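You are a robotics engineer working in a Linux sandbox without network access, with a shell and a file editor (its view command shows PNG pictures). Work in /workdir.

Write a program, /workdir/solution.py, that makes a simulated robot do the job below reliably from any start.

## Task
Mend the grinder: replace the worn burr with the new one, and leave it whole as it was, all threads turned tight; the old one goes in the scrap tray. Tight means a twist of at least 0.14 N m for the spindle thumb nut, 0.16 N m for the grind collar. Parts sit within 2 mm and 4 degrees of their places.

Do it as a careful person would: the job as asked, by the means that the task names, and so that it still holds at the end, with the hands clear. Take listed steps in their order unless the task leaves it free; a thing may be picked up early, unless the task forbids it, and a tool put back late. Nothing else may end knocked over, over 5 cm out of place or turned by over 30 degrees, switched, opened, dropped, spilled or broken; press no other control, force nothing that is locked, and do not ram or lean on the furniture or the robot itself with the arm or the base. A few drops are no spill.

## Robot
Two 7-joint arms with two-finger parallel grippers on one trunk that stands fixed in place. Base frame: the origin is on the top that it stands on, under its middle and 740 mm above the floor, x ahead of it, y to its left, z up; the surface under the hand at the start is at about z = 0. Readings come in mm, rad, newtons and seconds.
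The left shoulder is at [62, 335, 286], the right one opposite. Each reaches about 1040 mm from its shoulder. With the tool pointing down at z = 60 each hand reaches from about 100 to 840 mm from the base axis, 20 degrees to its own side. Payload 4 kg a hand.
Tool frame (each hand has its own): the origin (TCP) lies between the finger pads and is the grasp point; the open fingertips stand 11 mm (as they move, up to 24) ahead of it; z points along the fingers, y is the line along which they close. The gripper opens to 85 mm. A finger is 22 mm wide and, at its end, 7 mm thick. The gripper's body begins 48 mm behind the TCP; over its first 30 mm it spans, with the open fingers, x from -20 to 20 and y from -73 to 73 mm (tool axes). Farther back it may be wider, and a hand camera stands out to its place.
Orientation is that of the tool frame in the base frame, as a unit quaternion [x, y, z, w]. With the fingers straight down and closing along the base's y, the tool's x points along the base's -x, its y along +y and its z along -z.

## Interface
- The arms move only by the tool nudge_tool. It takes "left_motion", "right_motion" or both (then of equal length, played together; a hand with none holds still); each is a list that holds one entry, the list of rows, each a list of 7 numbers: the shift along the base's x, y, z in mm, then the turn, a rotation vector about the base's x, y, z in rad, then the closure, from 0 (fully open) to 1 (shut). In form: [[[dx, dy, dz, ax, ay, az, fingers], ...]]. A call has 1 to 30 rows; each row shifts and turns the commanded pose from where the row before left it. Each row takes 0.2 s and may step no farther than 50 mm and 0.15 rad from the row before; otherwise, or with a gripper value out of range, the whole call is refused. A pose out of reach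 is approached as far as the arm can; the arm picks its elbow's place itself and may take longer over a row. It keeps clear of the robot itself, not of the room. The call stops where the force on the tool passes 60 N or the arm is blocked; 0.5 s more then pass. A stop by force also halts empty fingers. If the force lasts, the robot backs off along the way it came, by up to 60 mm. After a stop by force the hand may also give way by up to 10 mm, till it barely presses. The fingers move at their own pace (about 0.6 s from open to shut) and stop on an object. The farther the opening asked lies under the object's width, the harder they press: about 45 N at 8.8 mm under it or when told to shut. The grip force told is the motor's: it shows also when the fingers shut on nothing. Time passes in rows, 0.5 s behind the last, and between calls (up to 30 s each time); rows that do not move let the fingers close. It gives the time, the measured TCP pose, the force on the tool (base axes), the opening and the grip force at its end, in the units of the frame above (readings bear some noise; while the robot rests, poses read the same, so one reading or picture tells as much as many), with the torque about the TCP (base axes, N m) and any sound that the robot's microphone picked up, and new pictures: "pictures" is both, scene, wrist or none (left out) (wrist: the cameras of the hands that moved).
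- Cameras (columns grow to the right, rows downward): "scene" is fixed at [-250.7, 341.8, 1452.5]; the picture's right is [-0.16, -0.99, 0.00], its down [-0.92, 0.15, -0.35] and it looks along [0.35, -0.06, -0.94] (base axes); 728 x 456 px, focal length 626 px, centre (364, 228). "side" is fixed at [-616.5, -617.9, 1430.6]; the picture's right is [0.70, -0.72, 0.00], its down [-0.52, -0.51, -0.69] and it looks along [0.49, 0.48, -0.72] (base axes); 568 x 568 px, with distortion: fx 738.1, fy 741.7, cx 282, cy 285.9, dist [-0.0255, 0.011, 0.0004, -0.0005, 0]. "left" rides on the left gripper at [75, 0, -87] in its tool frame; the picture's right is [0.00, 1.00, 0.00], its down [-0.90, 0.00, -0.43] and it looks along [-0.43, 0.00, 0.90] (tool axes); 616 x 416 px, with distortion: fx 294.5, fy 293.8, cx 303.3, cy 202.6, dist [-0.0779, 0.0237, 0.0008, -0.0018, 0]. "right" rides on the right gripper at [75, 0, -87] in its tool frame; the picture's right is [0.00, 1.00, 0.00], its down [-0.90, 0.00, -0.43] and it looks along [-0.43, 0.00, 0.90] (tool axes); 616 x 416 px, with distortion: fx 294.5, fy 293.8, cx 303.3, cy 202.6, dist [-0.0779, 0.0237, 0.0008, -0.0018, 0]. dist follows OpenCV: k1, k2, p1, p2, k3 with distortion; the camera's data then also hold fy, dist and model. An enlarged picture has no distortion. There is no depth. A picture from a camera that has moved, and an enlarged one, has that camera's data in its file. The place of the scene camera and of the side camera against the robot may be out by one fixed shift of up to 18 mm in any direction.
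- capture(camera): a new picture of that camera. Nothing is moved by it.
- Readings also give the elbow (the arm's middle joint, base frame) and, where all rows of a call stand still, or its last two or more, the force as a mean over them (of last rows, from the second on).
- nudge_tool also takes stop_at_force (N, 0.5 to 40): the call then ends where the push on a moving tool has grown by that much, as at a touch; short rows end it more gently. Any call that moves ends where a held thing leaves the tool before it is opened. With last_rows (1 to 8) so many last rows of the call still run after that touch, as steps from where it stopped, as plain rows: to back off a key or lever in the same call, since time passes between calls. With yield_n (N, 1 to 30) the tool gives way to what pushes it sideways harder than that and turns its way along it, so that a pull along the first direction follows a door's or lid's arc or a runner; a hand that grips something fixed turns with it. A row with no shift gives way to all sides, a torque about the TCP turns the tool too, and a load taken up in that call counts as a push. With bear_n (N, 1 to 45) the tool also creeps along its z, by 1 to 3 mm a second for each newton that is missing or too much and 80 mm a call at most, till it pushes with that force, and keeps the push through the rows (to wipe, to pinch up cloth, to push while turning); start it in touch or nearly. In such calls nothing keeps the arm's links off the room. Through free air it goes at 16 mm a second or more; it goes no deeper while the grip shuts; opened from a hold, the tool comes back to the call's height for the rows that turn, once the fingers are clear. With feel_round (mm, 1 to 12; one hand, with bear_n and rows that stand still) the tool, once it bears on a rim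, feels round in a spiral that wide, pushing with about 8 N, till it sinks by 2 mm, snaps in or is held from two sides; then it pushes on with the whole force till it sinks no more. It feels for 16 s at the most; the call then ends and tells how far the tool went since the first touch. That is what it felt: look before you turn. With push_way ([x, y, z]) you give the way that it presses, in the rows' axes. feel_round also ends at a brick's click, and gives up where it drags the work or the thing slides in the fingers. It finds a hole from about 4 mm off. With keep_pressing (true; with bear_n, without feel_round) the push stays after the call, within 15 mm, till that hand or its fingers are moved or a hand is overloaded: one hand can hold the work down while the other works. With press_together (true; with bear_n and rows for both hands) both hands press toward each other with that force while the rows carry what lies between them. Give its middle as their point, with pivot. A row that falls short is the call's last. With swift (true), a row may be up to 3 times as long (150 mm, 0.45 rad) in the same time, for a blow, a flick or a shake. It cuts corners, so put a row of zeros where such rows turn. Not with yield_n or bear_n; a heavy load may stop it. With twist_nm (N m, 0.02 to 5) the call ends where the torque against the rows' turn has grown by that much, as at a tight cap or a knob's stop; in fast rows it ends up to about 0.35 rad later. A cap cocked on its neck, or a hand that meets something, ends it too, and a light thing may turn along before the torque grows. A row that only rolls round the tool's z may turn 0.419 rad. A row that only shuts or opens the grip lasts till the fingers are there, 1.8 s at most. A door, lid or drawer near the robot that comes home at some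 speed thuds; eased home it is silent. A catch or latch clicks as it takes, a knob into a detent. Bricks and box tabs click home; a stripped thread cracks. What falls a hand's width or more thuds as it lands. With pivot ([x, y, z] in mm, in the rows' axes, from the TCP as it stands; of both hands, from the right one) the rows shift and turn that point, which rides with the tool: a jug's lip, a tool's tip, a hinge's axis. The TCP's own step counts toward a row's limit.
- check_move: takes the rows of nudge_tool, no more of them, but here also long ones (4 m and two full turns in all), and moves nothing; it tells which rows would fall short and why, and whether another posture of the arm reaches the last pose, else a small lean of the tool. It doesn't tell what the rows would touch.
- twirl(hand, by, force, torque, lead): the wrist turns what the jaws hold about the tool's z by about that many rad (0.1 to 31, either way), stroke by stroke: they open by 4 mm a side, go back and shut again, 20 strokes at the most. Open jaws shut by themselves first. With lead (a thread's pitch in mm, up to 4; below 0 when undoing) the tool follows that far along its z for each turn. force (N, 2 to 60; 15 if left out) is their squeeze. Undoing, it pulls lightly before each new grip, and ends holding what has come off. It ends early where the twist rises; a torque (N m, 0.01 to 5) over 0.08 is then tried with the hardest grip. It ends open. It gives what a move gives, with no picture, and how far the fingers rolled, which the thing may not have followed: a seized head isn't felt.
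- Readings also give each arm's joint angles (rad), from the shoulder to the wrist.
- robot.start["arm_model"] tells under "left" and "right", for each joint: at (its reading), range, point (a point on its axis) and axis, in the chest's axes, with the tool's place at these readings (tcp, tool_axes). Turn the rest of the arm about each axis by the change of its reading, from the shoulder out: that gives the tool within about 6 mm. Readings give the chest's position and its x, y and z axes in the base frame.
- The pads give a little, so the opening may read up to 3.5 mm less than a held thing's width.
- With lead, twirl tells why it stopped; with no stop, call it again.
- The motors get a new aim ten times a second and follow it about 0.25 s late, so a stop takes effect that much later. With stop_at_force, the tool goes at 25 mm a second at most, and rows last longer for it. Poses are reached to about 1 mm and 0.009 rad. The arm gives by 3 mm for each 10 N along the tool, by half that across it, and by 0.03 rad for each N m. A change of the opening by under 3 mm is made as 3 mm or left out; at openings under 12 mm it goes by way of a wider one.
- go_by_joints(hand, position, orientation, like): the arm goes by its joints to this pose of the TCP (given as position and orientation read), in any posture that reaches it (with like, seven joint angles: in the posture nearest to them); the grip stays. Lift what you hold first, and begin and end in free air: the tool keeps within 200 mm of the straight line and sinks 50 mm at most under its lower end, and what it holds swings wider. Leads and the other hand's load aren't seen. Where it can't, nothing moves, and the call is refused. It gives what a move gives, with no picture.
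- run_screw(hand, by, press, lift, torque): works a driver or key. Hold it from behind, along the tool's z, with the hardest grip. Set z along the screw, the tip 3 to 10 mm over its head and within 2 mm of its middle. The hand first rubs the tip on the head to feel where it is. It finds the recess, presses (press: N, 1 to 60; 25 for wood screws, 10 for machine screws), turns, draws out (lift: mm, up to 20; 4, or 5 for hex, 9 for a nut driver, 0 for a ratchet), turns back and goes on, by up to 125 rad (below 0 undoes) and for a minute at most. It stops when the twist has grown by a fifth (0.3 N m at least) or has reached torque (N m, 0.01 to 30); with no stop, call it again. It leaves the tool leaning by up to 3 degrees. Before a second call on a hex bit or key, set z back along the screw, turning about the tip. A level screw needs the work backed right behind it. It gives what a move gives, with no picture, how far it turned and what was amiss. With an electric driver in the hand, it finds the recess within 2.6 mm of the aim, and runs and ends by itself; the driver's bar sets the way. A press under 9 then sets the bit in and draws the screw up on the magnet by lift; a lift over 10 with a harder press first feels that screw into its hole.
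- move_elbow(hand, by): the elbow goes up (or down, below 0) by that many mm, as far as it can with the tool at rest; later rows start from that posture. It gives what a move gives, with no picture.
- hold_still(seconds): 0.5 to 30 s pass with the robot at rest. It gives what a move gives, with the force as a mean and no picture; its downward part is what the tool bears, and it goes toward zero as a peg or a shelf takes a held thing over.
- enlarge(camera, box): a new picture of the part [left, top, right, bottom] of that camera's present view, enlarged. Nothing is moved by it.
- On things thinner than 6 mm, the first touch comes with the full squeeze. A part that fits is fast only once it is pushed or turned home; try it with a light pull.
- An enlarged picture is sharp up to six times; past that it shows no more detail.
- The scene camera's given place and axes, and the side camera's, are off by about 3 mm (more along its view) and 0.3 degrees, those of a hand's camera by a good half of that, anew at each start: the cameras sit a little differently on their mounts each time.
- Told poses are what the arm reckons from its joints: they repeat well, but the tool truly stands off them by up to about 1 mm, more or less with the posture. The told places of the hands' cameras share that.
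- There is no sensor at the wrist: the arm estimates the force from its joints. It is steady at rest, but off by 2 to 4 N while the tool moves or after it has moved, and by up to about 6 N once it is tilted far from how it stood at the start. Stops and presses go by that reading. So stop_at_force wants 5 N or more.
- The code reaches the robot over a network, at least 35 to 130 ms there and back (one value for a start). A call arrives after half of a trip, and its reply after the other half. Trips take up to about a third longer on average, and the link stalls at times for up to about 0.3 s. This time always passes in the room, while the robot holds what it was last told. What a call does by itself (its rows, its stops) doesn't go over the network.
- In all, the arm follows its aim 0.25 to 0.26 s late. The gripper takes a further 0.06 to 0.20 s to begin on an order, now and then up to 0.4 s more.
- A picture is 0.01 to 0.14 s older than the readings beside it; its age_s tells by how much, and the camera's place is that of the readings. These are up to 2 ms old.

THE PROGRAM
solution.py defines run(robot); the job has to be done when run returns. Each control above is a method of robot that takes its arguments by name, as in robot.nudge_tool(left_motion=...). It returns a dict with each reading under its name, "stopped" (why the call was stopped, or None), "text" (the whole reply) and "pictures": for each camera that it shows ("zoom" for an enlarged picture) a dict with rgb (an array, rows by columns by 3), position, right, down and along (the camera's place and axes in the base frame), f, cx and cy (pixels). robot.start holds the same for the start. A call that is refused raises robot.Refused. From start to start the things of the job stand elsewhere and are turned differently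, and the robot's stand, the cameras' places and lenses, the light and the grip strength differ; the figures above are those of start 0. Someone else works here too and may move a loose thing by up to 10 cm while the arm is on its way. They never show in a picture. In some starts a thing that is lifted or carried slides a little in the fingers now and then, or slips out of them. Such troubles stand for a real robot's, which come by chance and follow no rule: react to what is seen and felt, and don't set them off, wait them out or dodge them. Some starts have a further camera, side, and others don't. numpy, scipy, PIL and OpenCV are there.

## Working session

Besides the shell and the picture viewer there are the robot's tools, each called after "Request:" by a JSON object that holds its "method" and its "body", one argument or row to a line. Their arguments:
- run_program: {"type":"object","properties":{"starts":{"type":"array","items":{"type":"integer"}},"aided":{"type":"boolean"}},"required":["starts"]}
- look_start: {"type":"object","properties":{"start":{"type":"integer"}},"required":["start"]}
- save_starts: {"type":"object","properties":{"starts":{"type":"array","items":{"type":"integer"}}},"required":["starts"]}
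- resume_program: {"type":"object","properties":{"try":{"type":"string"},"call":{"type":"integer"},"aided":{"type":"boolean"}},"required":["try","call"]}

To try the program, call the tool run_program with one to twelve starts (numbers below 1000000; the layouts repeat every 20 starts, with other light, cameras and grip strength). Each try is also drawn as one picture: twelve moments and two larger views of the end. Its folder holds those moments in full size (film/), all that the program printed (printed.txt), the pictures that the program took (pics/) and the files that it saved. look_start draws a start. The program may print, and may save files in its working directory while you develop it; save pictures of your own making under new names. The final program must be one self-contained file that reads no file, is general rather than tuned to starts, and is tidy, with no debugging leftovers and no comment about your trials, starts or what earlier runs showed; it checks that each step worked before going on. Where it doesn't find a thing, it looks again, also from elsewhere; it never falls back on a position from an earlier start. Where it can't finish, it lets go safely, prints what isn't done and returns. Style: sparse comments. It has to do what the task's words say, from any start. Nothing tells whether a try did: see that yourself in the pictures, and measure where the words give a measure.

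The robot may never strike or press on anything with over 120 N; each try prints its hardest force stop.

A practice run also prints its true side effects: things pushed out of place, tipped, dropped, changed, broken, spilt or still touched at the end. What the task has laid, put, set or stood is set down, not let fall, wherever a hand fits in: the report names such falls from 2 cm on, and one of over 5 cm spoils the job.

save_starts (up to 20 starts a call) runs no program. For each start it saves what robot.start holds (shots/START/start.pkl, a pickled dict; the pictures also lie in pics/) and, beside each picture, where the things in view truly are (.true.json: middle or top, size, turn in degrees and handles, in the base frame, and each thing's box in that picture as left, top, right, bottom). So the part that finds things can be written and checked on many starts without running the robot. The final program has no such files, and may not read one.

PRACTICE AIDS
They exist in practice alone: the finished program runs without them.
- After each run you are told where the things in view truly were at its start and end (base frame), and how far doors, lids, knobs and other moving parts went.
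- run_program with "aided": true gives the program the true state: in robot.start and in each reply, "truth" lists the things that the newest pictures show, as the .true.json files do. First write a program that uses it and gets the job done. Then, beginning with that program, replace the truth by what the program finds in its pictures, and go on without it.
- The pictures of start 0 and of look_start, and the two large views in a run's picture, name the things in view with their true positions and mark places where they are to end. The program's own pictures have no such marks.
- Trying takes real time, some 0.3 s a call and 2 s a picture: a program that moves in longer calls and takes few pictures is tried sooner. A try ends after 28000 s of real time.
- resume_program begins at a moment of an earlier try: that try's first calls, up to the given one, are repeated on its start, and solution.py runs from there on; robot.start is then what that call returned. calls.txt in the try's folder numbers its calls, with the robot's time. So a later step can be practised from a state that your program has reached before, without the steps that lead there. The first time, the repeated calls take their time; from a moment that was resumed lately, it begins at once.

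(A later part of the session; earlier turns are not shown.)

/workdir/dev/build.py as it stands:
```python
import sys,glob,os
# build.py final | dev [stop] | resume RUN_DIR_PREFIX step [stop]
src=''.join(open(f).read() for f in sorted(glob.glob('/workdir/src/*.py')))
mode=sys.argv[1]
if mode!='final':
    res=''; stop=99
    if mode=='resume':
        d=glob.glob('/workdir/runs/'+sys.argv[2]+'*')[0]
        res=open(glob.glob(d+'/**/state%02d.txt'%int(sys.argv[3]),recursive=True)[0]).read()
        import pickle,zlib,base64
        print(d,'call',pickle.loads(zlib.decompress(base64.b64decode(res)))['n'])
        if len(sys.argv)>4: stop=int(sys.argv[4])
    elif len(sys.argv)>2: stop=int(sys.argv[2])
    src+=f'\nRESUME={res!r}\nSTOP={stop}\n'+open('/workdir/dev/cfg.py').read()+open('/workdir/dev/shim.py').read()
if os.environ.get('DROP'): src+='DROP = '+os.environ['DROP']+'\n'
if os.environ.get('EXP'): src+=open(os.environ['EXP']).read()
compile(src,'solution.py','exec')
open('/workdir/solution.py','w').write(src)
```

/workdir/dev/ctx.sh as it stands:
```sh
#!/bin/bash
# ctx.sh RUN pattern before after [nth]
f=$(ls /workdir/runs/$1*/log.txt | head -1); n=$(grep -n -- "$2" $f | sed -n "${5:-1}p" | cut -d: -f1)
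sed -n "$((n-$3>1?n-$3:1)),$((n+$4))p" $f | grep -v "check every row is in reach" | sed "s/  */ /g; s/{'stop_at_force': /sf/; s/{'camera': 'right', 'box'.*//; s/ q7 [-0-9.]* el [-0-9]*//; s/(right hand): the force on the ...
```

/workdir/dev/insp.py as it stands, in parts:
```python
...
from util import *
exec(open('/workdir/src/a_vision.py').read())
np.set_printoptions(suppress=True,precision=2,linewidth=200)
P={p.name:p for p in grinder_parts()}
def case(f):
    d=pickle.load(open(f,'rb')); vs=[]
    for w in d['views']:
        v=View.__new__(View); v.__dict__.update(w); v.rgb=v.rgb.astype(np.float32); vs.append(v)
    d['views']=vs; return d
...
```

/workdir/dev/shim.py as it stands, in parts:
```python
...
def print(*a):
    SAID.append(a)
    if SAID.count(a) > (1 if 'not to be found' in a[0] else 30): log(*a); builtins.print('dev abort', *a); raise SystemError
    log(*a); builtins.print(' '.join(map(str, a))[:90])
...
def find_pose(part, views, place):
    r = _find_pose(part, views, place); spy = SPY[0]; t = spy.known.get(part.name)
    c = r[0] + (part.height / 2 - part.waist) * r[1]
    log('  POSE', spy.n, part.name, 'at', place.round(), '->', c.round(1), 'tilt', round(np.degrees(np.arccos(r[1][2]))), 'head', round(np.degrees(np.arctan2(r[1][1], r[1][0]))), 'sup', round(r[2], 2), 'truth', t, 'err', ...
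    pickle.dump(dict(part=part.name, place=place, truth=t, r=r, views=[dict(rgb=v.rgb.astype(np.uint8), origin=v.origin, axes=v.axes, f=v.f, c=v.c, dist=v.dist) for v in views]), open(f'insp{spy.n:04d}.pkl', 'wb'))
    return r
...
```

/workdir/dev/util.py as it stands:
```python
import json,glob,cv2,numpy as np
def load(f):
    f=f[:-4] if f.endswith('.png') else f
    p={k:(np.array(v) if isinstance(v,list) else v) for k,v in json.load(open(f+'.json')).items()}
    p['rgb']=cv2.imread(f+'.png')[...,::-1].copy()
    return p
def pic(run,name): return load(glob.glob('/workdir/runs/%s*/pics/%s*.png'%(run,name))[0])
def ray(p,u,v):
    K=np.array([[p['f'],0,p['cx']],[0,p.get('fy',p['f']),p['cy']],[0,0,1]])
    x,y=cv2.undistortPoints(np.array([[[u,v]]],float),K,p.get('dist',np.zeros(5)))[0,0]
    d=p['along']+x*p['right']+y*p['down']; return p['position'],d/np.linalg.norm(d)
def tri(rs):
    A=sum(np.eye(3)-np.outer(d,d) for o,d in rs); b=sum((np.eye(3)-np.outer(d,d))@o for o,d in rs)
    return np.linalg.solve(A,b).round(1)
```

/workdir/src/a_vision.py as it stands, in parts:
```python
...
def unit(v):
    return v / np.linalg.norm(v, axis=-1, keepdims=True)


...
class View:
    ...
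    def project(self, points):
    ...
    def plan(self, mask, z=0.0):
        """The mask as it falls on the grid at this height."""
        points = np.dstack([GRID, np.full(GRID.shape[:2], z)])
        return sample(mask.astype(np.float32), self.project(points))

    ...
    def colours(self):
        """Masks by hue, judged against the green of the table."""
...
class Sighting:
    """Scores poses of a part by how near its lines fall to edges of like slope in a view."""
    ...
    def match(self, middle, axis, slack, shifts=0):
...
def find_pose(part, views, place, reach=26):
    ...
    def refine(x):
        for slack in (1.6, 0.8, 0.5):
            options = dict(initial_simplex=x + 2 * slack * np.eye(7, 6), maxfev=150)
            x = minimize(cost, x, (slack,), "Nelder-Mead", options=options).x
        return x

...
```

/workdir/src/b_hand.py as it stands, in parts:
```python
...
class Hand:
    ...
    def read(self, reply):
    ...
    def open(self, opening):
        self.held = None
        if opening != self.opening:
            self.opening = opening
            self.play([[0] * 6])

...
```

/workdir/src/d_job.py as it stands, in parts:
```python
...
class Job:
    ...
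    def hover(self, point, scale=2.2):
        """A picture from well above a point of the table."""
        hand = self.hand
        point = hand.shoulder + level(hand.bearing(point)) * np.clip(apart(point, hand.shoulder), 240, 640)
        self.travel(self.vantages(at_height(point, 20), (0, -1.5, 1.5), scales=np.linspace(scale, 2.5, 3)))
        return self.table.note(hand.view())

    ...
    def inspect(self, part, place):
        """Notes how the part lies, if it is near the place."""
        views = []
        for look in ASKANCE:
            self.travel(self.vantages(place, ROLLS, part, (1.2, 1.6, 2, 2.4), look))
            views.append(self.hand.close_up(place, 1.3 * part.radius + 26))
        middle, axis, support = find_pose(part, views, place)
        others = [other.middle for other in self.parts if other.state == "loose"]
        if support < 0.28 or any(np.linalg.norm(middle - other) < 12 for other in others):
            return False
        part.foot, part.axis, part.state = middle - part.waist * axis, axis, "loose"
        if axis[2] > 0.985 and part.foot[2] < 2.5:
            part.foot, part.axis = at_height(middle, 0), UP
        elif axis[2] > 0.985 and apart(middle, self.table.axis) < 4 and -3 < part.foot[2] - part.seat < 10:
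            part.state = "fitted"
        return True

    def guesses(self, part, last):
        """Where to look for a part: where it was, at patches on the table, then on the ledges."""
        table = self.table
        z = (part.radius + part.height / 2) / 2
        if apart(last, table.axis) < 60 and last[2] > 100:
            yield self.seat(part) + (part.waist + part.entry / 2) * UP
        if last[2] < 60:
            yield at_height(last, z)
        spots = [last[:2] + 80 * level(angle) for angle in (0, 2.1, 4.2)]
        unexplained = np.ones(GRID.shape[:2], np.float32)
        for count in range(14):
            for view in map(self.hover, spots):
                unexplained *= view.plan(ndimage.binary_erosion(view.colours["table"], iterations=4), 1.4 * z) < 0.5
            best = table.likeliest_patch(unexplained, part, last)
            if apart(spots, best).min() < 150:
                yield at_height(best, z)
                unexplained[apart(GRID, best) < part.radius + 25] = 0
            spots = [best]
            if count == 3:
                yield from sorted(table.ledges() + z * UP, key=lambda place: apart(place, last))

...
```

View /workdir/runs/025_start45/film.png

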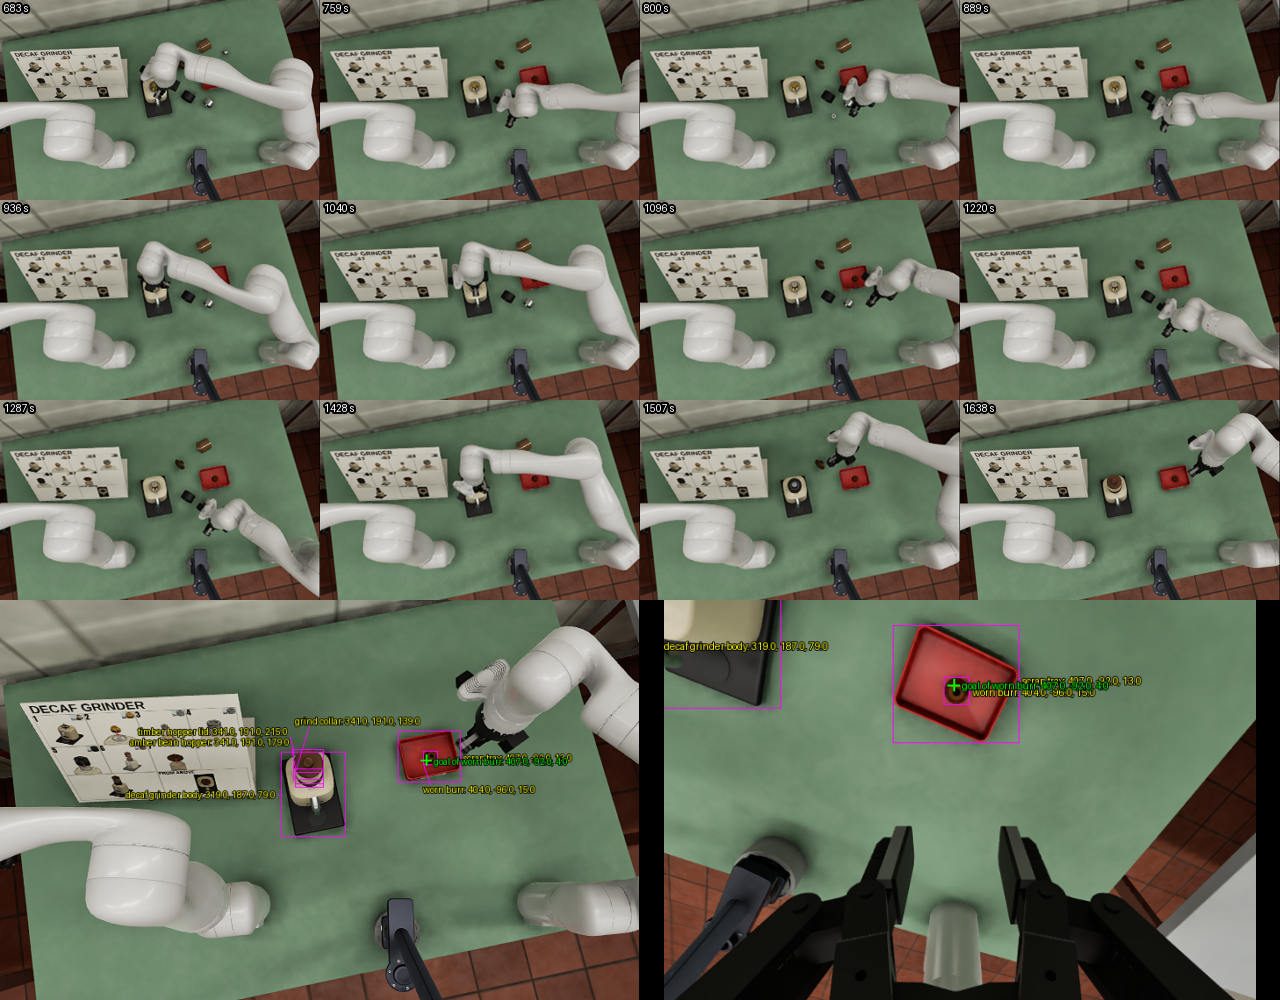

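```bash
cd /workdir && grep -v "^    #" runs/025_start45/log.txt | sed -n 1,130p | cut -c1-190 | grep -v "TRUTH nut" | head -90
```

```text
        TRUTH new burr [341.0, 191.0, 137.0] 0 144.0
        TRUTH ring [283.0, -58.0, 24.0] 90 -129.0
        TRUTH hopper [562.0, -42.0, 28.0] 90 -149.0
        TRUTH lid [473.0, 69.0, 29.0] 90 45.0
        TRUTH collar [313.0, 38.0, 30.0] 90 -124.0
        TRUTH worn burr [404.0, -96.0, 15.0] 0 -105.0
        TRUTH body [319.0, 187.0, 79.0] 0 -79.0
        TRUTH tray [407.0, -92.0, 13.0] 0 -79.0
        TRUTH leaflet [404.0, 534.0, 133.0] 0 -88.0
STEP 8 fit the nut call 457 t 0 cpu 0.4
  > pick_up (nut)
  < choose_roll (nut [407.6  36.    0. ]) = 0.00
  < find_face (nut [407.6  36.   15. ] 24) = ([407.6  36.   15. ] 0.00)
  < measure (nut [407.6  36.    0. ] (0.00)) = None
  > locate (nut)
  > inspect (nut [407.6   36.     8.85])
  POSE 473 nut at [408.  36.   9.] -> [423.6   4.9  33.9] tilt 120 head 101 sup 0.02 truth ([536.0, -152.0, 10.0], 90, 20.0) err 194.5
  < inspect (nut [407.6   36.     8.85]) = False
  > hover ([487.6  36. ])
  < hover ([487.6  36. ]) = view
  > hover ([367.21 105.06])
  < hover ([367.21 105.06]) = view
  > hover ([368.38 -33.73])
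  < hover ([368.38 -33.73]) = view
  > hover ([ 536. -156.])
  < hover ([ 536. -156.]) = view
  > inspect (nut [ 536.   -156.      8.85])
  POSE 494 nut at [ 536. -156.    9.] -> [ 536.4 -151.3    9.4] tilt 89 head 108 sup 0.39 truth ([536.0, -152.0, 10.0], 90, 20.0) err 1.0
  < inspect (nut [ 536.   -156.      8.85]) = True
  > fetch (nut)
  GRIP nut width 20.4 stance [  0.39 507.46  29.87   1.5   -0.37  -0.12] rest 0.98 joints [ 0.45  0.9  -0.26  1.54  0.71  0.98  0.79]
  > park (nut)
  < choose_roll (nut [224.  12.   0.] [..]) = 0.00
  < landing ([224.  12.   0.]) = [  1.18 387.52  22.11  -1.9   -0.65  -0.73]
  > set_down (nut [  1.18 387.52  22.11  -1.9   -0.65  -0.73] 0)
  > pick_up (nut)
  < choose_roll (nut [223.43  12.78   0.  ]) = 0.00
  < find_face (nut [223.43  12.78  15.  ] 24) = ([225.36  14.69  24.64] 0.81)
  < measure (nut [223.43  12.78   0.  ] (0.00)) = [225.36  14.69   9.64]
  > locate (nut)
  > inspect (nut [223.43  12.78   8.85])
  POSE 532 nut at [223.  13.   9.] -> [225.8  12.4   7.4] tilt 2 head -76 sup 0.4 truth ([226.0, 12.0, 8.0], 180, -154.0) err 0.7
  < inspect (nut [223.43  12.78   8.85]) = True
  > pick_up (nut)
  < choose_roll (nut [225.84  12.35   0.  ]) = 0.00
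  < find_face (nut [225.84  12.35  15.  ] 24) = ([225.42  12.91  17.57] 0.79)
  < measure (nut [225.84  12.35   0.  ] (0.00)) = [225.42  12.91   2.57]
  > fetch (nut)
  > park (nut)
  < choose_roll (nut [224.  12.   0.] [..]) = 0.00
  < landing ([224.  12.   0.]) = [  1.14 381.87  26.93  -0.     0.    -0.  ]
  > set_down (nut [  1.14 381.87  26.93  -0.     0.    -0.  ] 0)
  > pick_up (nut)
  < choose_roll (nut [223.83  12.02   0.  ]) = 0.00
  < find_face (nut [223.83  12.02  15.  ] 24) = ([222.97   9.84   5.09] 0.81)
  < measure (nut [223.83  12.02   0.  ] (0.00)) = [222.97   9.84  -9.91]
  > locate (nut)
  > inspect (nut [223.83  12.02   8.85])
  POSE 576 nut at [224.  12.   9.] -> [224.1  12.6   7. ] tilt 178 head 89 sup 0.43 truth ([224.0, 12.0, 8.0], 180, -153.0) err 1.2
  < inspect (nut [223.83  12.02   8.85]) = True
  > fetch (nut)
  GRIP nut width 20.4 stance [  1.13 382.16  28.65  -1.54   0.08   0.18] rest 0.98 joints [ 0.79  0.68 -0.24  2.06 -0.09  0.46 -1.31]
  > park (nut)
  < choose_roll (nut [224.  12.   0.] [..]) = 0.00
  < landing ([224.  12.   0.]) = [  1.18 386.92  24.31  -1.9   -0.65  -0.73]
  > set_down (nut [  1.18 386.92  24.31  -1.9   -0.65  -0.73] 0)
  > locate (nut)
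  > inspect (nut [223.83  12.     8.85])
  POSE 610 nut at [224.  12.   9.] -> [222.   18.3   9.4] tilt 90 head -45 sup 0.35 truth ([222.0, 18.0, 10.0], 90, -134.0) err 0.7
  < inspect (nut [223.83  12.     8.85]) = True
  > fetch (nut)
        TRUTH collar [313.0, 37.0, 29.0] 90 -124.0
  GRIP nut width 20.4 stance [  1.12 382.31  27.81  -1.9    0.41   0.42] rest 0.98 joints [ 0.27  0.85 -0.54  2.13 -0.52  0.38 -0.93]
  > park (nut)
  < choose_roll (nut [224.  12.   0.] [..]) = 0.00
  < landing ([224.  12.   0.]) = [  1.18 387.41  22.14  -1.91  -0.65  -0.73]
  > set_down (nut [  1.18 387.41  22.14  -1.91  -0.65  -0.73] 0)
  > pick_up (nut)
  < choose_roll (nut [223.7   12.41   0.  ]) = 0.00
  < find_face (nut [223.7   12.41  15.  ] 24) = ([224.01  11.13  13.89] 0.98)
  < measure (nut [223.7   12.41   0.  ] (0.00)) = [224.09  11.34   0.  ]
  > grasp (nut 0.00)
  > put_on (nut new burr)
  < find_face (new burr [340.73 191.17 148.  ] 12) = ([341.17 191.54 148.59] 0.92)
  < measure (new burr [340.73 191.17 126.  ]) = [341.12 191.44 126.  ]
  > screw_on (nut)
  < tighten (nut) = True
  < find_face (nut [340.73 191.17 163.  ] 12) = ([341.56 190.59 163.42] 0.98)
  < measure (nut [340.73 191.17 148.  ]) = [341.52 190.52 148.  ]
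  < sits_right (nut) = True
```

```bash
cd /workdir && dev/ctx.sh 025 "Setback: there is no way" 6 1 | head -12 | cut -c1-260; python3 dev/insp.py 025:494 025:532 025:738 025:1164
```

```text
 > hover ([284. -60.])
 #758 t1091.3 r n6 d[ 93.9 -13.4 160.2] a-0.00 o85 -> [278.9, -66.9, 282.6] w 85.2 g 0.1 F [0.0, -0.8, 0.9] Mz -0.08 
 #759 t1091.3 capture {'camera': 'right'}
 < hover ([284. -60.]) = view
 > hover ([-56. -72.])
Setback: there is no way for the right arm
 #760 t1092.7 r n1 d[0. 0. 0.] a0.00 o65 -> [279.0, -66.9, 282.6] w 65.2 g 0.1 F [-0.8, -0.7, 1.1] Mz -0.08 
```

View /workdir/v/f.png

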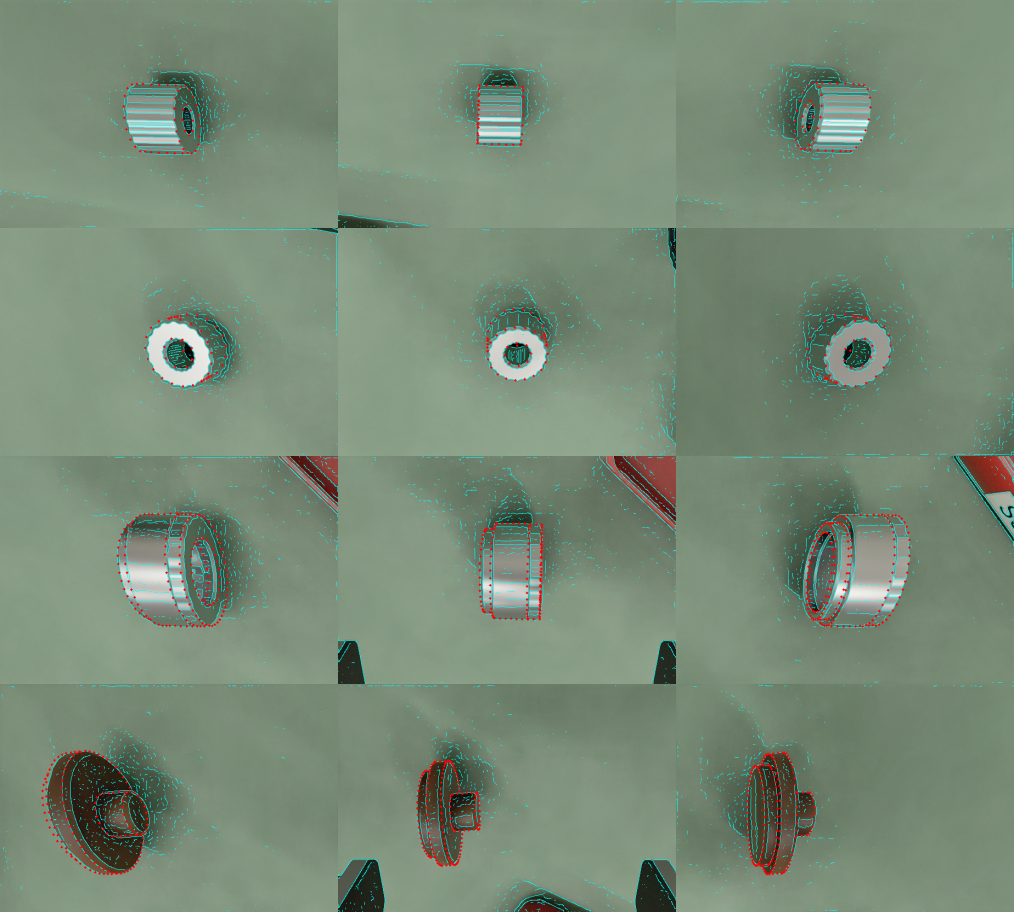

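```bash
cd /workdir && ls runs/02[345]*/insp*.pkl | wc -l && cat > dev/t_shift.py <<'E'
import sys; sys.argv=sys.argv[:1]; exec(open('dev/insp.py').read())
for f in sorted(glob.glob('runs/025*/insp*.pkl')):
    d=case(f); part=P[d['part']]; m,a,s=d['r']
    if f[-8:-4] in ('0770','0788','0802','0820','0834','0852','0866','0884'): continue
    out=[]
    for v in d['views']:
        S=Sighting(v,part,d['place'])
        sh=np.mgrid[-2:2.01:.2,-2:2.01:.2].reshape(2,-1).T
        sc=S.match(m,a,0.5,(sh/S.pixel)[:,None]).mean(1)
        out.append('%s %.2f>%.2f px%.2f'%(sh[sc.argmax()].round(1),S.match(m,a,.5).mean(),sc.max(),S.pixel))
    print(f[-8:-4],part.name,round(s,2),*out,sep=' | ')
d=case('runs/025_start45/insp0738.pkl')
for v in d['views']: print(v.origin,v.axes.round(3).tolist(),v.f,v.c)
E
python3 dev/t_shift.py; dev/ctx.sh 025 "POSE 738" 10 0 | cut -c1-220
```

```text
153
0473 | nut | 0.02 | [-2.   1.8] -0.29>-0.27 px0.20 | [0.6 0.2] 0.31>0.32 px0.19 | [0. 0.] 0.03>0.03 px0.21
0494 | nut | 0.39 | [0.2 0. ] 0.44>0.44 px0.20 | [0. 0.] 0.42>0.42 px0.19 | [-0.2  1.6] 0.33>0.34 px0.21
0532 | nut | 0.4 | [0.  0.2] 0.32>0.32 px0.20 | [0. 0.] 0.42>0.42 px0.19 | [0. 0.] 0.47>0.47 px0.20
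0576 | nut | 0.43 | [0. 0.] 0.37>0.37 px0.20 | [0. 0.] 0.43>0.43 px0.19 | [0. 0.] 0.50>0.50 px0.20
0610 | nut | 0.35 | [ 0.2 -0.2] 0.44>0.45 px0.20 | [ 0.8 -2. ] 0.26>0.31 px0.19 | [0.  0.2] 0.35>0.36 px0.20
0738 | ring | 0.24 | [0. 0.] 0.21>0.21 px0.29 | [0.  0.4] 0.31>0.33 px0.28 | [ 0.  -0.2] 0.20>0.20 px0.30
0756 | ring | 0.24 | [0.  0.4] 0.21>0.22 px0.29 | [-0.4  0.2] 0.27>0.33 px0.28 | [ 0.  -0.2] 0.25>0.25 px0.29
0898 | ring | 0.22 | [0.4 0.6] 0.14>0.18 px0.29 | [-0.2  0. ] 0.31>0.31 px0.28 | [0. 0.] 0.22>0.22 px0.29
0916 | ring | 0.27 | [0. 0.] 0.25>0.25 px0.29 | [-0.2  0. ] 0.32>0.34 px0.28 | [0. 0.] 0.24>0.24 px0.29
0930 | ring | 0.23 | [0.4 0.4] 0.16>0.19 px0.29 | [-0.2  0. ] 0.31>0.32 px0.28 | [-0.2  0.2] 0.21>0.22 px0.30
0948 | ring | 0.31 | [0.  0.4] 0.25>0.27 px0.29 | [0. 0.] 0.33>0.33 px0.28 | [ 0.  -0.4] 0.33>0.34 px0.29
1009 | collar | 0.35 | [ 0.  -0.2] 0.31>0.32 px0.33 | [0. 0.] 0.48>0.48 px0.32 | [0.6 0.2] 0.26>0.30 px0.34
1106 | hopper | 0.33 | [0.2 0.2] 0.42>0.45 px0.33 | [-0.4  0. ] 0.20>0.34 px0.31 | [ 0.  -0.2] 0.35>0.38 px0.33
1164 | lid | 0.29 | [0.  0.2] 0.27>0.28 px0.33 | [-0.2  0. ] 0.26>0.28 px0.32 | [0. 0.] 0.35>0.35 px0.34
[355.15 -94.2  209.3 ] [[0.792, -0.611, -0.002], [-0.551, -0.715, 0.431], [-0.265, -0.34, -0.903]] [713.2 713.2] [640.8 481.1]
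[335.96  12.4  209.1 ] [[0.786, -0.618, -0.0], [-0.558, -0.709, 0.431], [-0.267, -0.339, -0.902]] [764.9 764.9] [308.7 211.1]
[227.06   5.8  209.6 ] [[0.786, -0.618, -0.0], [-0.558, -0.71, 0.429], [-0.265, -0.337, -0.903]] [707.8 707.8] [-23.3 478.3]
 > inspect (ring [279.4 -60.3 18.4])
 #731 t1062.5 r n4 d[ 56.8 -59.9 23.2] a-0.00 o85 -> [308.5, -155.3, 122.1] w 85.2 g 0.0 F [0.3, -0.4, 0.5] Mz 0.0 
 #732 t1062.5 enlarge 
 #734 t1064.4 r n4 d[-19.5 107. 0. ] a-0.00 o85 -> [288.6, -48.3, 121.4] w 85.2 g 0.2 F [-1.3, -1.1, 1.7] Mz 0.12 
 #735 t1064.4 enlarge 
 #737 t1066.2 r n4 d[-108.6 -6. 0.1] a-0.00 o85 -> [180.1, -55.1, 121.8] w 85.2 g 0.1 F [1.1, -0.5, 1.2] Mz -0.1 
 #738 t1066.2 enlarge 
 POSE 738 ring at [279. -60. 18.] -> [283.4 -58.9 23.3] tilt 85 head -37 sup 0.24 truth ([283.0, -58.0, 24.0], 90, -129.0) err 1.2
```

```bash
cd /workdir && cat > dev/t_cross.py <<'E'
import sys; sys.argv=sys.argv[:1]; exec(open('dev/insp.py').read())
seen=set(); fs=[]
for f in sorted(glob.glob('runs/02[345]*/insp*.pkl')):
    d=pickle.load(open(f,'rb')); k=(d['part'],*np.rint(d['place']/25))
    if k in seen: continue
    seen.add(k); fs.append(f)
print(len(fs))
for f in fs:
    d=case(f)
    if len(d['views'])!=3: continue
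    t=time.time()
    r=[find_pose(P[n],d['views'],d['place'])[2] for n in ('nut','new burr','ring','collar','hopper','lid')]
    print(f[5:8],f[-8:-4],d['part'],d['place'].round(),np.round(r,2),round(time.time()-t),flush=True)
E
timeout 560 python3 dev/t_cross.py
```

```text
22
023 0473 nut [408.  36.   9.] [-0.11 -0.18 -0.25 -0.22 -0.27 -0.22] 27
023 0487 nut [456.  60.   9.] [ 0.06 -0.02 -0.13 -0.16 -0.18  0.01] 26
023 0508 nut [588. -52.   9.] [ 0.08  0.01 -0.01 -0.04 -0.07 -0.06] 23
023 0520 nut [404. -68.  13.] [ 0.05  0.18 -0.13 -0.09 -0.06 -0.14] 23
023 0530 nut [365. 167. 131.] [ 0.07  0.12  0.04 -0.04 -0.1  -0.02] 23
023 0539 nut [ 413. -115.   13.] [ 0.07  0.12 -0.05 -0.08 -0.04 -0.13] 21
023 0549 nut [317. 167. 131.] [-0.   -0.   -0.05 -0.04 -0.15 -0.08] 22
023 0558 nut [262. 149.  19.] [ 0.01 -0.08 -0.07 -0.08 -0.04 -0.11] 22
023 0568 nut [365. 215. 131.] [ 0.09  0.01  0.04 -0.12 -0.09 -0.02] 22
023 0577 nut [317. 215. 131.] [ 0.09  0.18  0.05 -0.12 -0.1  -0.06] 23
023 0589 nut [252. 204.  19.] [ 0.11  0.03  0.05  0.1  -0.03 -0.09] 26
024 0500 nut [484.  88.   9.] [ 0.07  0.1  -0.03 -0.08 -0.1  -0.03] 24
024 0531 nut [572. -16.   9.] [ 0.16  0.06  0.02 -0.03  0.12  0.02] 23
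024 0631 nut [336. 328.   9.] [0.16 0.1  0.02 0.13 0.08 0.06] 26
024 0649 nut [376. 328.   9.] [ 0.02 -0.02 -0.06  0.02 -0.04 -0.03] 24
025 0494 nut [ 536. -156.    9.] [ 0.39  0.07 -0.07 -0.14 -0.11 -0.12] 23
025 0532 nut [223.  13.   9.] [ 0.4   0.18 -0.09 -0.13 -0.1  -0.15] 22
025 0576 nut [224.  12.   9.] [ 0.43  0.15 -0.1  -0.17 -0.14 -0.12] 22
025 0738 ring [279. -60.  18.] [ 0.14  0.07  0.24 -0.01 -0.05 -0.04] 22
025 1009 collar [316.  40.  24.] [ 0.17  0.17  0.07  0.35  0.04 -0.02] 22
025 1106 hopper [548. -52.  28.] [0.1  0.07 0.05 0.1  0.33 0.01] 22
025 1164 lid [496.  48.  22.] [ 0.14  0.04 -0.05 -0.05 -0.1   0.29] 23
```

```bash
cd /workdir && cat > dev/t_nut.py <<'E'
import sys; sys.argv=sys.argv[:1]; exec(open('dev/insp.py').read())
import dataclasses
profs=[((4.5, 0), (10.2, 0), (10.2, 15), (4.5, 15)),
       ((5.05, 0), (9.6, 0), (10.2, 0.8), (10.2, 15), (4.35, 15)),
       ((5.05, 0), (9.6, 0), (10.2, 0.8), (10.2, 15), (4.35, 15),(4.35,.8)),
       ((5.05, 0), (9.7, 0), (10.2, 15), (4.35, 15))]
ims=[]
for n,flip in ((494,-1),(532,-1),(576,1),(610,1)):
    d=case('runs/025_start45/insp%04d.pkl'%n); m,a,s=d['r']; a=a*flip
    out=[]
    for pr in profs:
        part=dataclasses.replace(P['nut'],profile=pr)
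        S=[Sighting(v,part,d['place']) for v in d['views']]
        cost=lambda x,sl:-sum(s.match(x[:3],unit(x[3:]),sl).sum() for s in S)
        r=[]
        for sg in (1,-1):
            x=np.r_[m,sg*a*10]
            for sl in (.8,.5): x=minimize(cost,x,(sl,),'Nelder-Mead',options=dict(initial_simplex=x+2*sl*np.eye(7,6),maxfev=150)).x
            r.append('%.0f/%.2f'%(-cost(x,.5),np.mean([s.match(x[:3],unit(x[3:]),.5).mean() for s in S])))
        out.append(' '.join(r))
    print(n,*out,sep=' | ')
    row=[]
    for v in d['views']:
        u,w=v.project(m).astype(int); row.append(cv2.resize((255*(v.rgb[w-85:w+85,u-85:u+85,::-1]/255)**.7).astype(np.uint8),None,fx=2,fy=2,interpolation=cv2.INTER_CUBIC))
    if n in (494,532): ims.append(np.hstack(row))
cv2.imwrite('v/f.png',np.vstack(ims))
E
python3 dev/t_nut.py
```

```text
494 | 60/0.39 60/0.39 | 71/0.39 55/0.30 | 72/0.39 57/0.31 | 63/0.42 55/0.36
532 | 63/0.40 63/0.40 | 92/0.43 67/0.40 | 104/0.44 66/0.39 | 68/0.43 58/0.39
576 | 68/0.43 68/0.43 | 91/0.43 72/0.43 | 106/0.45 71/0.42 | 71/0.45 60/0.40
610 | 55/0.36 54/0.35 | 61/0.33 55/0.31 | 64/0.34 57/0.31 | 54/0.36 48/0.32
```

View /workdir/v/f.png

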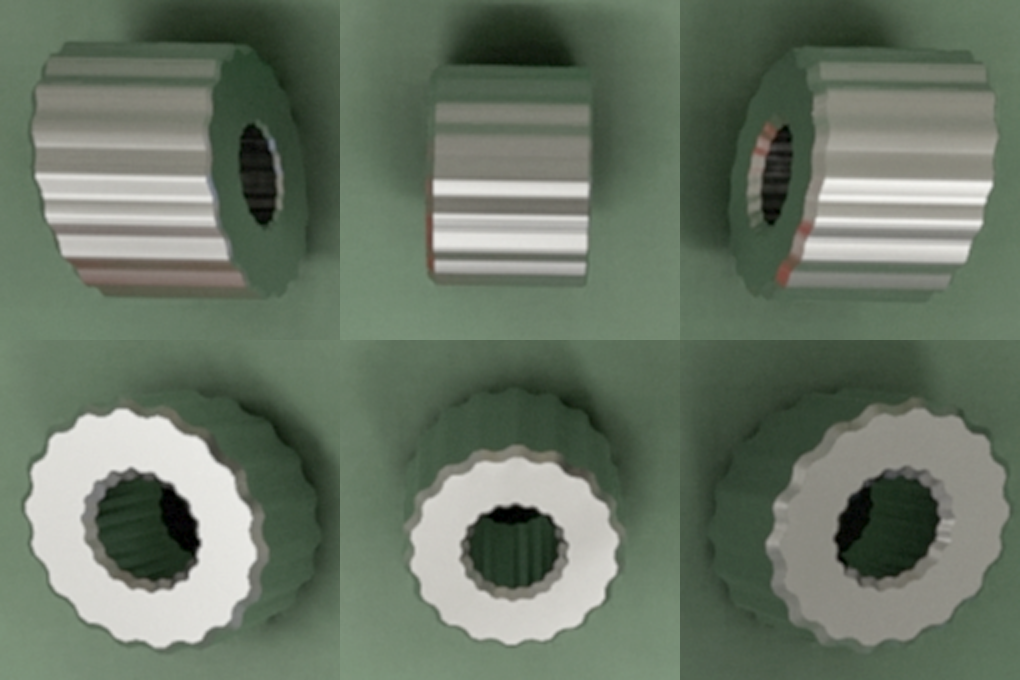

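```bash
cd /workdir && python3 - <<'E'
import re
def sub(f,a,b):
    s=open(f).read(); assert s.count(a)==1,(f,a,s.count(a)); open(f,'w').write(s.replace(a,b))
sub('src/a_vision.py','((4.5, 0), (10.2, 0), (10.2, 15), (4.5, 15))','((5.05, 0), (9.7, 0), (10.2, 15), (4.35, 15))')
sub('src/d_job.py','if support < 0.28 or any(','if support < 0.9 / np.sqrt(part.radius) or any(')
sub('src/d_job.py','''            for view in map(self.hover, spots):
                unexplained *= view.plan(ndimage.binary_erosion(view.colours["table"], iterations=4), 1.4 * z) < 0.5
''','''            for spot in spots:
                with suppress(Setback):
                    view = self.hover(spot)
                    unexplained *= view.plan(ndimage.binary_erosion(view.colours["table"], iterations=4), 1.4 * z) < 0.5
''')
E
cat > dev/ed.py <<'E'
def sub(f,a,b):
    f='/workdir/'+f; s=open(f).read(); assert s.count(a)==1,(f,a,s.count(a)); open(f,'w').write(s.replace(a,b))
E
python3 dev/build.py dev
```

```text
(no output)
```

Request:
{"method": "run_program", "body": {
  "starts": [44,48,50,51,53,54,55,56,57,58,59],
  "aided": true
}}

```text
start 44: the program ran to its end; ended at 763 s after 522 calls; force stops 0; side effects: none; picture: runs/026_start44/film.png
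truly, at the start (base frame, mm): new burr middle [96.0, -75.0, 11.0], turned 89.0 degrees; amber bean hopper middle [343.0, 28.0, 179.0], turned -99.0 degrees; timber hopper lid middle [343.0, 28.0, 215.0], turned -99.0 degrees; grind collar middle [343.0, 28.0, 139.0], turned -99.0 degrees; decaf scrap top [313.0, -157.0, 4.0], turned -30.0 degrees; decaf grinder body middle [321.0, 31.0, 79.0], turned -99.0 degrees
truly, at the end (base frame, mm): new burr middle [343.0, 28.0, 137.0], turned 109.0 degrees; amber bean hopper middle [343.0, 28.0, 179.0], turned -99.0 degrees; timber hopper lid middle [343.0, 28.0, 215.0], turned -99.0 degrees; grind collar middle [343.0, 28.0, 139.0], turned 177.0 degrees; worn burr middle [308.0, -156.0, 15.0], turned -115.0 degrees; decaf scrap top [313.0, -157.0, 4.0], turned -30.0 degrees; scrap tray middle [313.0, -157.0, 13.0], turned -30.0 degrees; decaf grinder body middle [321.0, 31.0, 79.0], turned -99.0 degrees
The grinder is mended.

start 48: the program ran to its end; ended at 879 s after 608 calls; force stops 0; side effects: none; picture: runs/026_start48/film.png
truly, at the start (base frame, mm): new burr middle [126.0, -1.0, 11.0], turned -83.0 degrees; amber bean hopper middle [282.0, 66.0, 179.0], turned -103.0 degrees; timber hopper lid middle [282.0, 66.0, 215.0], turned -103.0 degrees; grind collar middle [282.0, 66.0, 139.0], turned -103.0 degrees; decaf scrap top [109.0, -130.0, 4.0], turned 128.0 degrees; decaf grinder body middle [260.0, 71.0, 79.0], turned -103.0 degrees; grinder leaflet middle [505.0, 332.0, 133.0], turned -97.0 degrees
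truly, at the end (base frame, mm): new burr middle [282.0, 67.0, 137.0], turned -23.0 degrees; amber bean hopper middle [282.0, 66.0, 179.0], turned -108.0 degrees; timber hopper lid middle [282.0, 65.0, 215.0], turned -103.0 degrees; grind collar middle [282.0, 67.0, 139.0], turned 175.0 degrees; worn burr middle [116.0, -132.0, 15.0], turned -107.0 degrees; decaf scrap top [109.0, -130.0, 4.0], turned 128.0 degrees; scrap tray middle [109.0, -130.0, 13.0], turned 128.0 degrees; decaf grinder body middle [260.0, 72.0, 79.0], turned -103.0 degrees
Setback: the fingers missed the new burr
The grinder is mended.

start 50: the program ran to its end; ended at 908 s after 657 calls; force stops 0; side effects: none; picture: runs/026_start50/film.png
truly, at the start (base frame, mm): new burr middle [146.0, 46.0, 11.0], turned -58.0 degrees; amber bean hopper middle [252.0, 204.0, 179.0], turned -76.0 degrees; timber hopper lid middle [252.0, 204.0, 215.0], turned -76.0 degrees; grind collar middle [252.0, 204.0, 139.0], turned -76.0 degrees; decaf scrap top [330.0, -75.0, 4.0], turned -76.0 degrees; grinder leaflet middle [409.0, 612.0, 133.0], turned -84.0 degrees; scrap tray middle [330.0, -75.0, 13.0], turned -76.0 degrees; decaf grinder body middle [230.0, 199.0, 79.0], turned -76.0 degrees
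truly, at the end (base frame, mm): new burr middle [252.0, 204.0, 137.0], turned -104.0 degrees; amber bean hopper middle [252.0, 205.0, 179.0], turned -76.0 degrees; timber hopper lid middle [252.0, 204.0, 215.0], turned -75.0 degrees; grind collar middle [252.0, 204.0, 139.0], turned -165.0 degrees; worn burr middle [332.0, -71.0, 15.0], turned -100.0 degrees; decaf scrap top [330.0, -75.0, 4.0], turned -76.0 degrees; scrap tray middle [330.0, -75.0, 13.0], turned -76.0 degrees; decaf grinder body middle [230.0, 199.0, 79.0], turned -76.0 degrees
Setback: the ring slipped out of the fingers
Setback: the fingers missed the new burr
Setback: the collar does not go on
The grinder is mended.

start 51: the program ran to its end; ended at 865 s after 621 calls; force stops 0; side effects: none; picture: runs/026_start51/film.png
truly, at the start (base frame, mm): new burr middle [509.0, 121.0, 11.0], turned -140.0 degrees; amber bean hopper middle [550.0, -103.0, 179.0], turned 175.0 degrees; timber hopper lid middle [550.0, -103.0, 215.0], turned 175.0 degrees; grind collar middle [550.0, -103.0, 139.0], turned 175.0 degrees; decaf scrap top [260.0, -86.0, 4.0], turned 175.0 degrees; decaf grinder body middle [552.0, -81.0, 79.0], turned 175.0 degrees; scrap tray middle [260.0, -86.0, 13.0], turned 175.0 degrees
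truly, at the end (base frame, mm): new burr middle [550.0, -103.0, 137.0], turned 171.0 degrees; amber bean hopper middle [550.0, -103.0, 179.0], turned 165.0 degrees; timber hopper lid middle [550.0, -103.0, 215.0], turned 175.0 degrees; grind collar middle [550.0, -103.0, 139.0], turned 91.0 degrees; worn burr middle [260.0, -84.0, 15.0], turned -163.0 degrees; decaf scrap top [260.0, -86.0, 4.0], turned 175.0 degrees; scrap tray middle [260.0, -86.0, 13.0], turned 175.0 degrees; decaf grinder body middle [552.0, -81.0, 79.0], turned 175.0 degrees
Setback: the nut slipped out of the fingers
Setback: the hopper does not go on
Setback: the hopper is still in the hand
The grinder is mended.

start 53: the program ran to its end; ended at 829 s after 565 calls; force stops 0; side effects: none; picture: runs/026_start53/film.png
truly, at the start (base frame, mm): new burr middle [144.0, 69.0, 11.0], turned 100.0 degrees; amber bean hopper middle [318.0, 146.0, 179.0], turned -102.0 degrees; timber hopper lid middle [318.0, 146.0, 215.0], turned -102.0 degrees; grind collar middle [318.0, 146.0, 139.0], turned -102.0 degrees; decaf scrap top [269.0, -140.0, 4.0], turned -102.0 degrees; scrap tray middle [269.0, -140.0, 13.0], turned -102.0 degrees; decaf grinder body middle [296.0, 150.0, 79.0], turned -102.0 degrees
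truly, at the end (base frame, mm): new burr middle [318.0, 146.0, 137.0], turned 82.0 degrees; amber bean hopper middle [318.0, 146.0, 179.0], turned -101.0 degrees; timber hopper lid middle [319.0, 145.0, 215.0], turned -102.0 degrees; grind collar middle [318.0, 146.0, 139.0], turned -177.0 degrees; worn burr middle [272.0, -143.0, 15.0], turned -139.0 degrees; decaf scrap top [269.0, -140.0, 4.0], turned -102.0 degrees; scrap tray middle [269.0, -140.0, 13.0], turned -102.0 degrees; decaf grinder body middle [296.0, 150.0, 79.0], turned -102.0 degrees
The grinder is mended.

start 54: the program ran to its end; ended at 778 s after 516 calls; force stops 0; side effects: none; picture: runs/026_start54/film.png
truly, at the start (base frame, mm): new burr middle [226.0, -18.0, 11.0], turned -80.0 degrees; amber bean hopper middle [294.0, 134.0, 179.0], turned -90.0 degrees; timber hopper lid middle [294.0, 134.0, 215.0], turned -90.0 degrees; grind collar middle [294.0, 134.0, 139.0], turned -90.0 degrees; decaf scrap top [303.0, -156.0, 4.0], turned -90.0 degrees; grinder leaflet middle [440.0, 476.0, 133.0], turned -88.0 degrees; decaf grinder body middle [272.0, 134.0, 79.0], turned -90.0 degrees; scrap tray middle [303.0, -156.0, 13.0], turned -90.0 degrees
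truly, at the end (base frame, mm): new burr middle [294.0, 134.0, 137.0], turned -73.0 degrees; amber bean hopper middle [295.0, 134.0, 179.0], turned -91.0 degrees; timber hopper lid middle [294.0, 134.0, 215.0], turned -90.0 degrees; grind collar middle [294.0, 134.0, 139.0], turned -172.0 degrees; worn burr middle [308.0, -155.0, 15.0], turned -118.0 degrees; decaf scrap top [303.0, -156.0, 4.0], turned -90.0 degrees; scrap tray middle [303.0, -156.0, 13.0], turned -90.0 degrees; decaf grinder body middle [272.0, 134.0, 79.0], turned -90.0 degrees; grinder leaflet middle [440.0, 476.0, 133.0], turned -88.0 degrees
The grinder is mended.

start 55: the program ran to its end; ended at 810 s after 553 calls; force stops 0; side effects: none; picture: runs/026_start55/film.png
truly, at the start (base frame, mm): new burr middle [278.0, 22.0, 11.0], turned 9.0 degrees; amber bean hopper middle [383.0, 131.0, 179.0], turned -103.0 degrees; timber hopper lid middle [383.0, 131.0, 215.0], turned -103.0 degrees; grind collar middle [383.0, 131.0, 139.0], turned -103.0 degrees; decaf scrap top [328.0, -154.0, 4.0], turned -103.0 degrees; decaf grinder body middle [361.0, 136.0, 79.0], turned -103.0 degrees; scrap tray middle [328.0, -154.0, 13.0], turned -103.0 degrees
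truly, at the end (base frame, mm): new burr middle [383.0, 131.0, 137.0], turned -83.0 degrees; amber bean hopper middle [383.0, 131.0, 179.0], turned -103.0 degrees; timber hopper lid middle [384.0, 131.0, 215.0], turned -108.0 degrees; grind collar middle [383.0, 131.0, 139.0], turned 176.0 degrees; worn burr middle [332.0, -155.0, 15.0], turned -143.0 degrees; decaf scrap top [328.0, -154.0, 4.0], turned -103.0 degrees; scrap tray middle [328.0, -154.0, 13.0], turned -103.0 degrees; decaf grinder body middle [361.0, 136.0, 79.0], turned -103.0 degrees
The grinder is mended.

start 56: the program ran to its end; ended at 775 s after 530 calls; force stops 0; side effects: none; picture: runs/026_start56/film.png
truly, at the start (base frame, mm): new burr middle [215.0, -80.0, 11.0], turned 120.0 degrees; amber bean hopper middle [273.0, 81.0, 179.0], turned -85.0 degrees; timber hopper lid middle [273.0, 81.0, 215.0], turned -85.0 degrees; grind collar middle [273.0, 81.0, 139.0], turned -85.0 degrees; decaf scrap top [311.0, -207.0, 4.0], turned -85.0 degrees; decaf grinder body middle [251.0, 79.0, 79.0], turned -85.0 degrees; grinder leaflet middle [452.0, 413.0, 133.0], turned -84.0 degrees; scrap tray middle [311.0, -207.0, 13.0], turned -85.0 degrees
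truly, at the end (base frame, mm): new burr middle [274.0, 81.0, 137.0], turned 75.0 degrees; amber bean hopper middle [274.0, 82.0, 179.0], turned -86.0 degrees; timber hopper lid middle [274.0, 82.0, 215.0], turned -83.0 degrees; grind collar middle [273.0, 81.0, 139.0], turned -167.0 degrees; worn burr middle [309.0, -205.0, 15.0], turned -119.0 degrees; decaf scrap top [311.0, -207.0, 4.0], turned -85.0 degrees; scrap tray middle [311.0, -207.0, 13.0], turned -85.0 degrees; decaf grinder body middle [251.0, 79.0, 79.0], turned -85.0 degrees
The grinder is mended.

start 57: the program ran to its end; ended at 1000 s after 684 calls; force stops 0; side effects: none; picture: runs/026_start57/film.png
truly, at the start (base frame, mm): new burr middle [263.0, -59.0, 11.0], turned 96.0 degrees; amber bean hopper middle [411.0, 117.0, 179.0], turned -104.0 degrees; timber hopper lid middle [411.0, 117.0, 215.0], turned -104.0 degrees; grind collar middle [411.0, 117.0, 139.0], turned -104.0 degrees; decaf scrap top [383.0, -44.0, 4.0], turned 75.0 degrees; scrap tray middle [383.0, -44.0, 13.0], turned 75.0 degrees; decaf grinder body middle [389.0, 122.0, 79.0], turned -104.0 degrees
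truly, at the end (base frame, mm): new burr middle [410.0, 116.0, 137.0], turned 74.0 degrees; amber bean hopper middle [411.0, 117.0, 179.0], turned -105.0 degrees; timber hopper lid middle [411.0, 117.0, 215.0], turned -104.0 degrees; grind collar middle [411.0, 117.0, 139.0], turned 173.0 degrees; worn burr middle [381.0, -48.0, 15.0], turned -133.0 degrees; decaf scrap top [381.0, -43.0, 4.0], turned 76.0 degrees; scrap tray middle [381.0, -43.0, 13.0], turned 76.0 degrees; decaf grinder body middle [389.0, 122.0, 79.0], turned -104.0 degrees
Setback: the nut slipped out of the fingers
Setback: the nut slipped out of the fingers
Setback: the ring slipped out of the fingers
The grinder is mended.

start 58: the program ran to its end; ended at 763 s after 522 calls; force stops 0; side effects: none; picture: runs/026_start58/film.png
truly, at the start (base frame, mm): new burr middle [197.0, 104.0, 11.0], turned -66.0 degrees; amber bean hopper middle [387.0, 119.0, 179.0], turned -120.0 degrees; timber hopper lid middle [387.0, 119.0, 215.0], turned -120.0 degrees; grind collar middle [387.0, 119.0, 139.0], turned -120.0 degrees; decaf scrap top [250.0, -137.0, 4.0], turned -120.0 degrees; decaf grinder body middle [367.0, 130.0, 79.0], turned -120.0 degrees; scrap tray middle [250.0, -137.0, 13.0], turned -120.0 degrees; grinder leaflet middle [672.0, 184.0, 133.0], turned -124.0 degrees
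truly, at the end (base frame, mm): new burr middle [387.0, 120.0, 137.0], turned -150.0 degrees; amber bean hopper middle [386.0, 119.0, 179.0], turned -120.0 degrees; timber hopper lid middle [387.0, 119.0, 215.0], turned -120.0 degrees; grind collar middle [387.0, 119.0, 139.0], turned 157.0 degrees; worn burr middle [248.0, -133.0, 15.0], turned 180.0 degrees; decaf scrap top [250.0, -137.0, 4.0], turned -120.0 degrees; scrap tray middle [250.0, -137.0, 13.0], turned -120.0 degrees; decaf grinder body middle [367.0, 130.0, 79.0], turned -120.0 degrees
The grinder is mended.

start 59: the program ran to its end; ended at 837 s after 582 calls; force stops 0; side effects: none; picture: runs/026_start59/film.png
truly, at the start (base frame, mm): new burr middle [287.0, 2.0, 11.0], turned 112.0 degrees; amber bean hopper middle [251.0, 130.0, 179.0], turned -90.0 degrees; timber hopper lid middle [251.0, 130.0, 215.0], turned -90.0 degrees; grind collar middle [251.0, 130.0, 139.0], turned -90.0 degrees; decaf scrap top [260.0, -160.0, 4.0], turned -90.0 degrees; scrap tray middle [260.0, -160.0, 13.0], turned -90.0 degrees; decaf grinder body middle [228.0, 130.0, 79.0], turned -90.0 degrees
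truly, at the end (base frame, mm): new burr middle [251.0, 130.0, 137.0], turned 64.0 degrees; amber bean hopper middle [251.0, 131.0, 179.0], turned 80.0 degrees; timber hopper lid middle [251.0, 131.0, 215.0], turned -90.0 degrees; grind collar middle [251.0, 130.0, 139.0], turned -174.0 degrees; worn burr middle [259.0, -156.0, 15.0], turned -116.0 degrees; decaf scrap top [260.0, -160.0, 4.0], turned -90.0 degrees; scrap tray middle [260.0, -160.0, 13.0], turned -90.0 degrees; decaf grinder body middle [228.0, 130.0, 79.0], turned -90.0 degrees
The grinder is mended.
```

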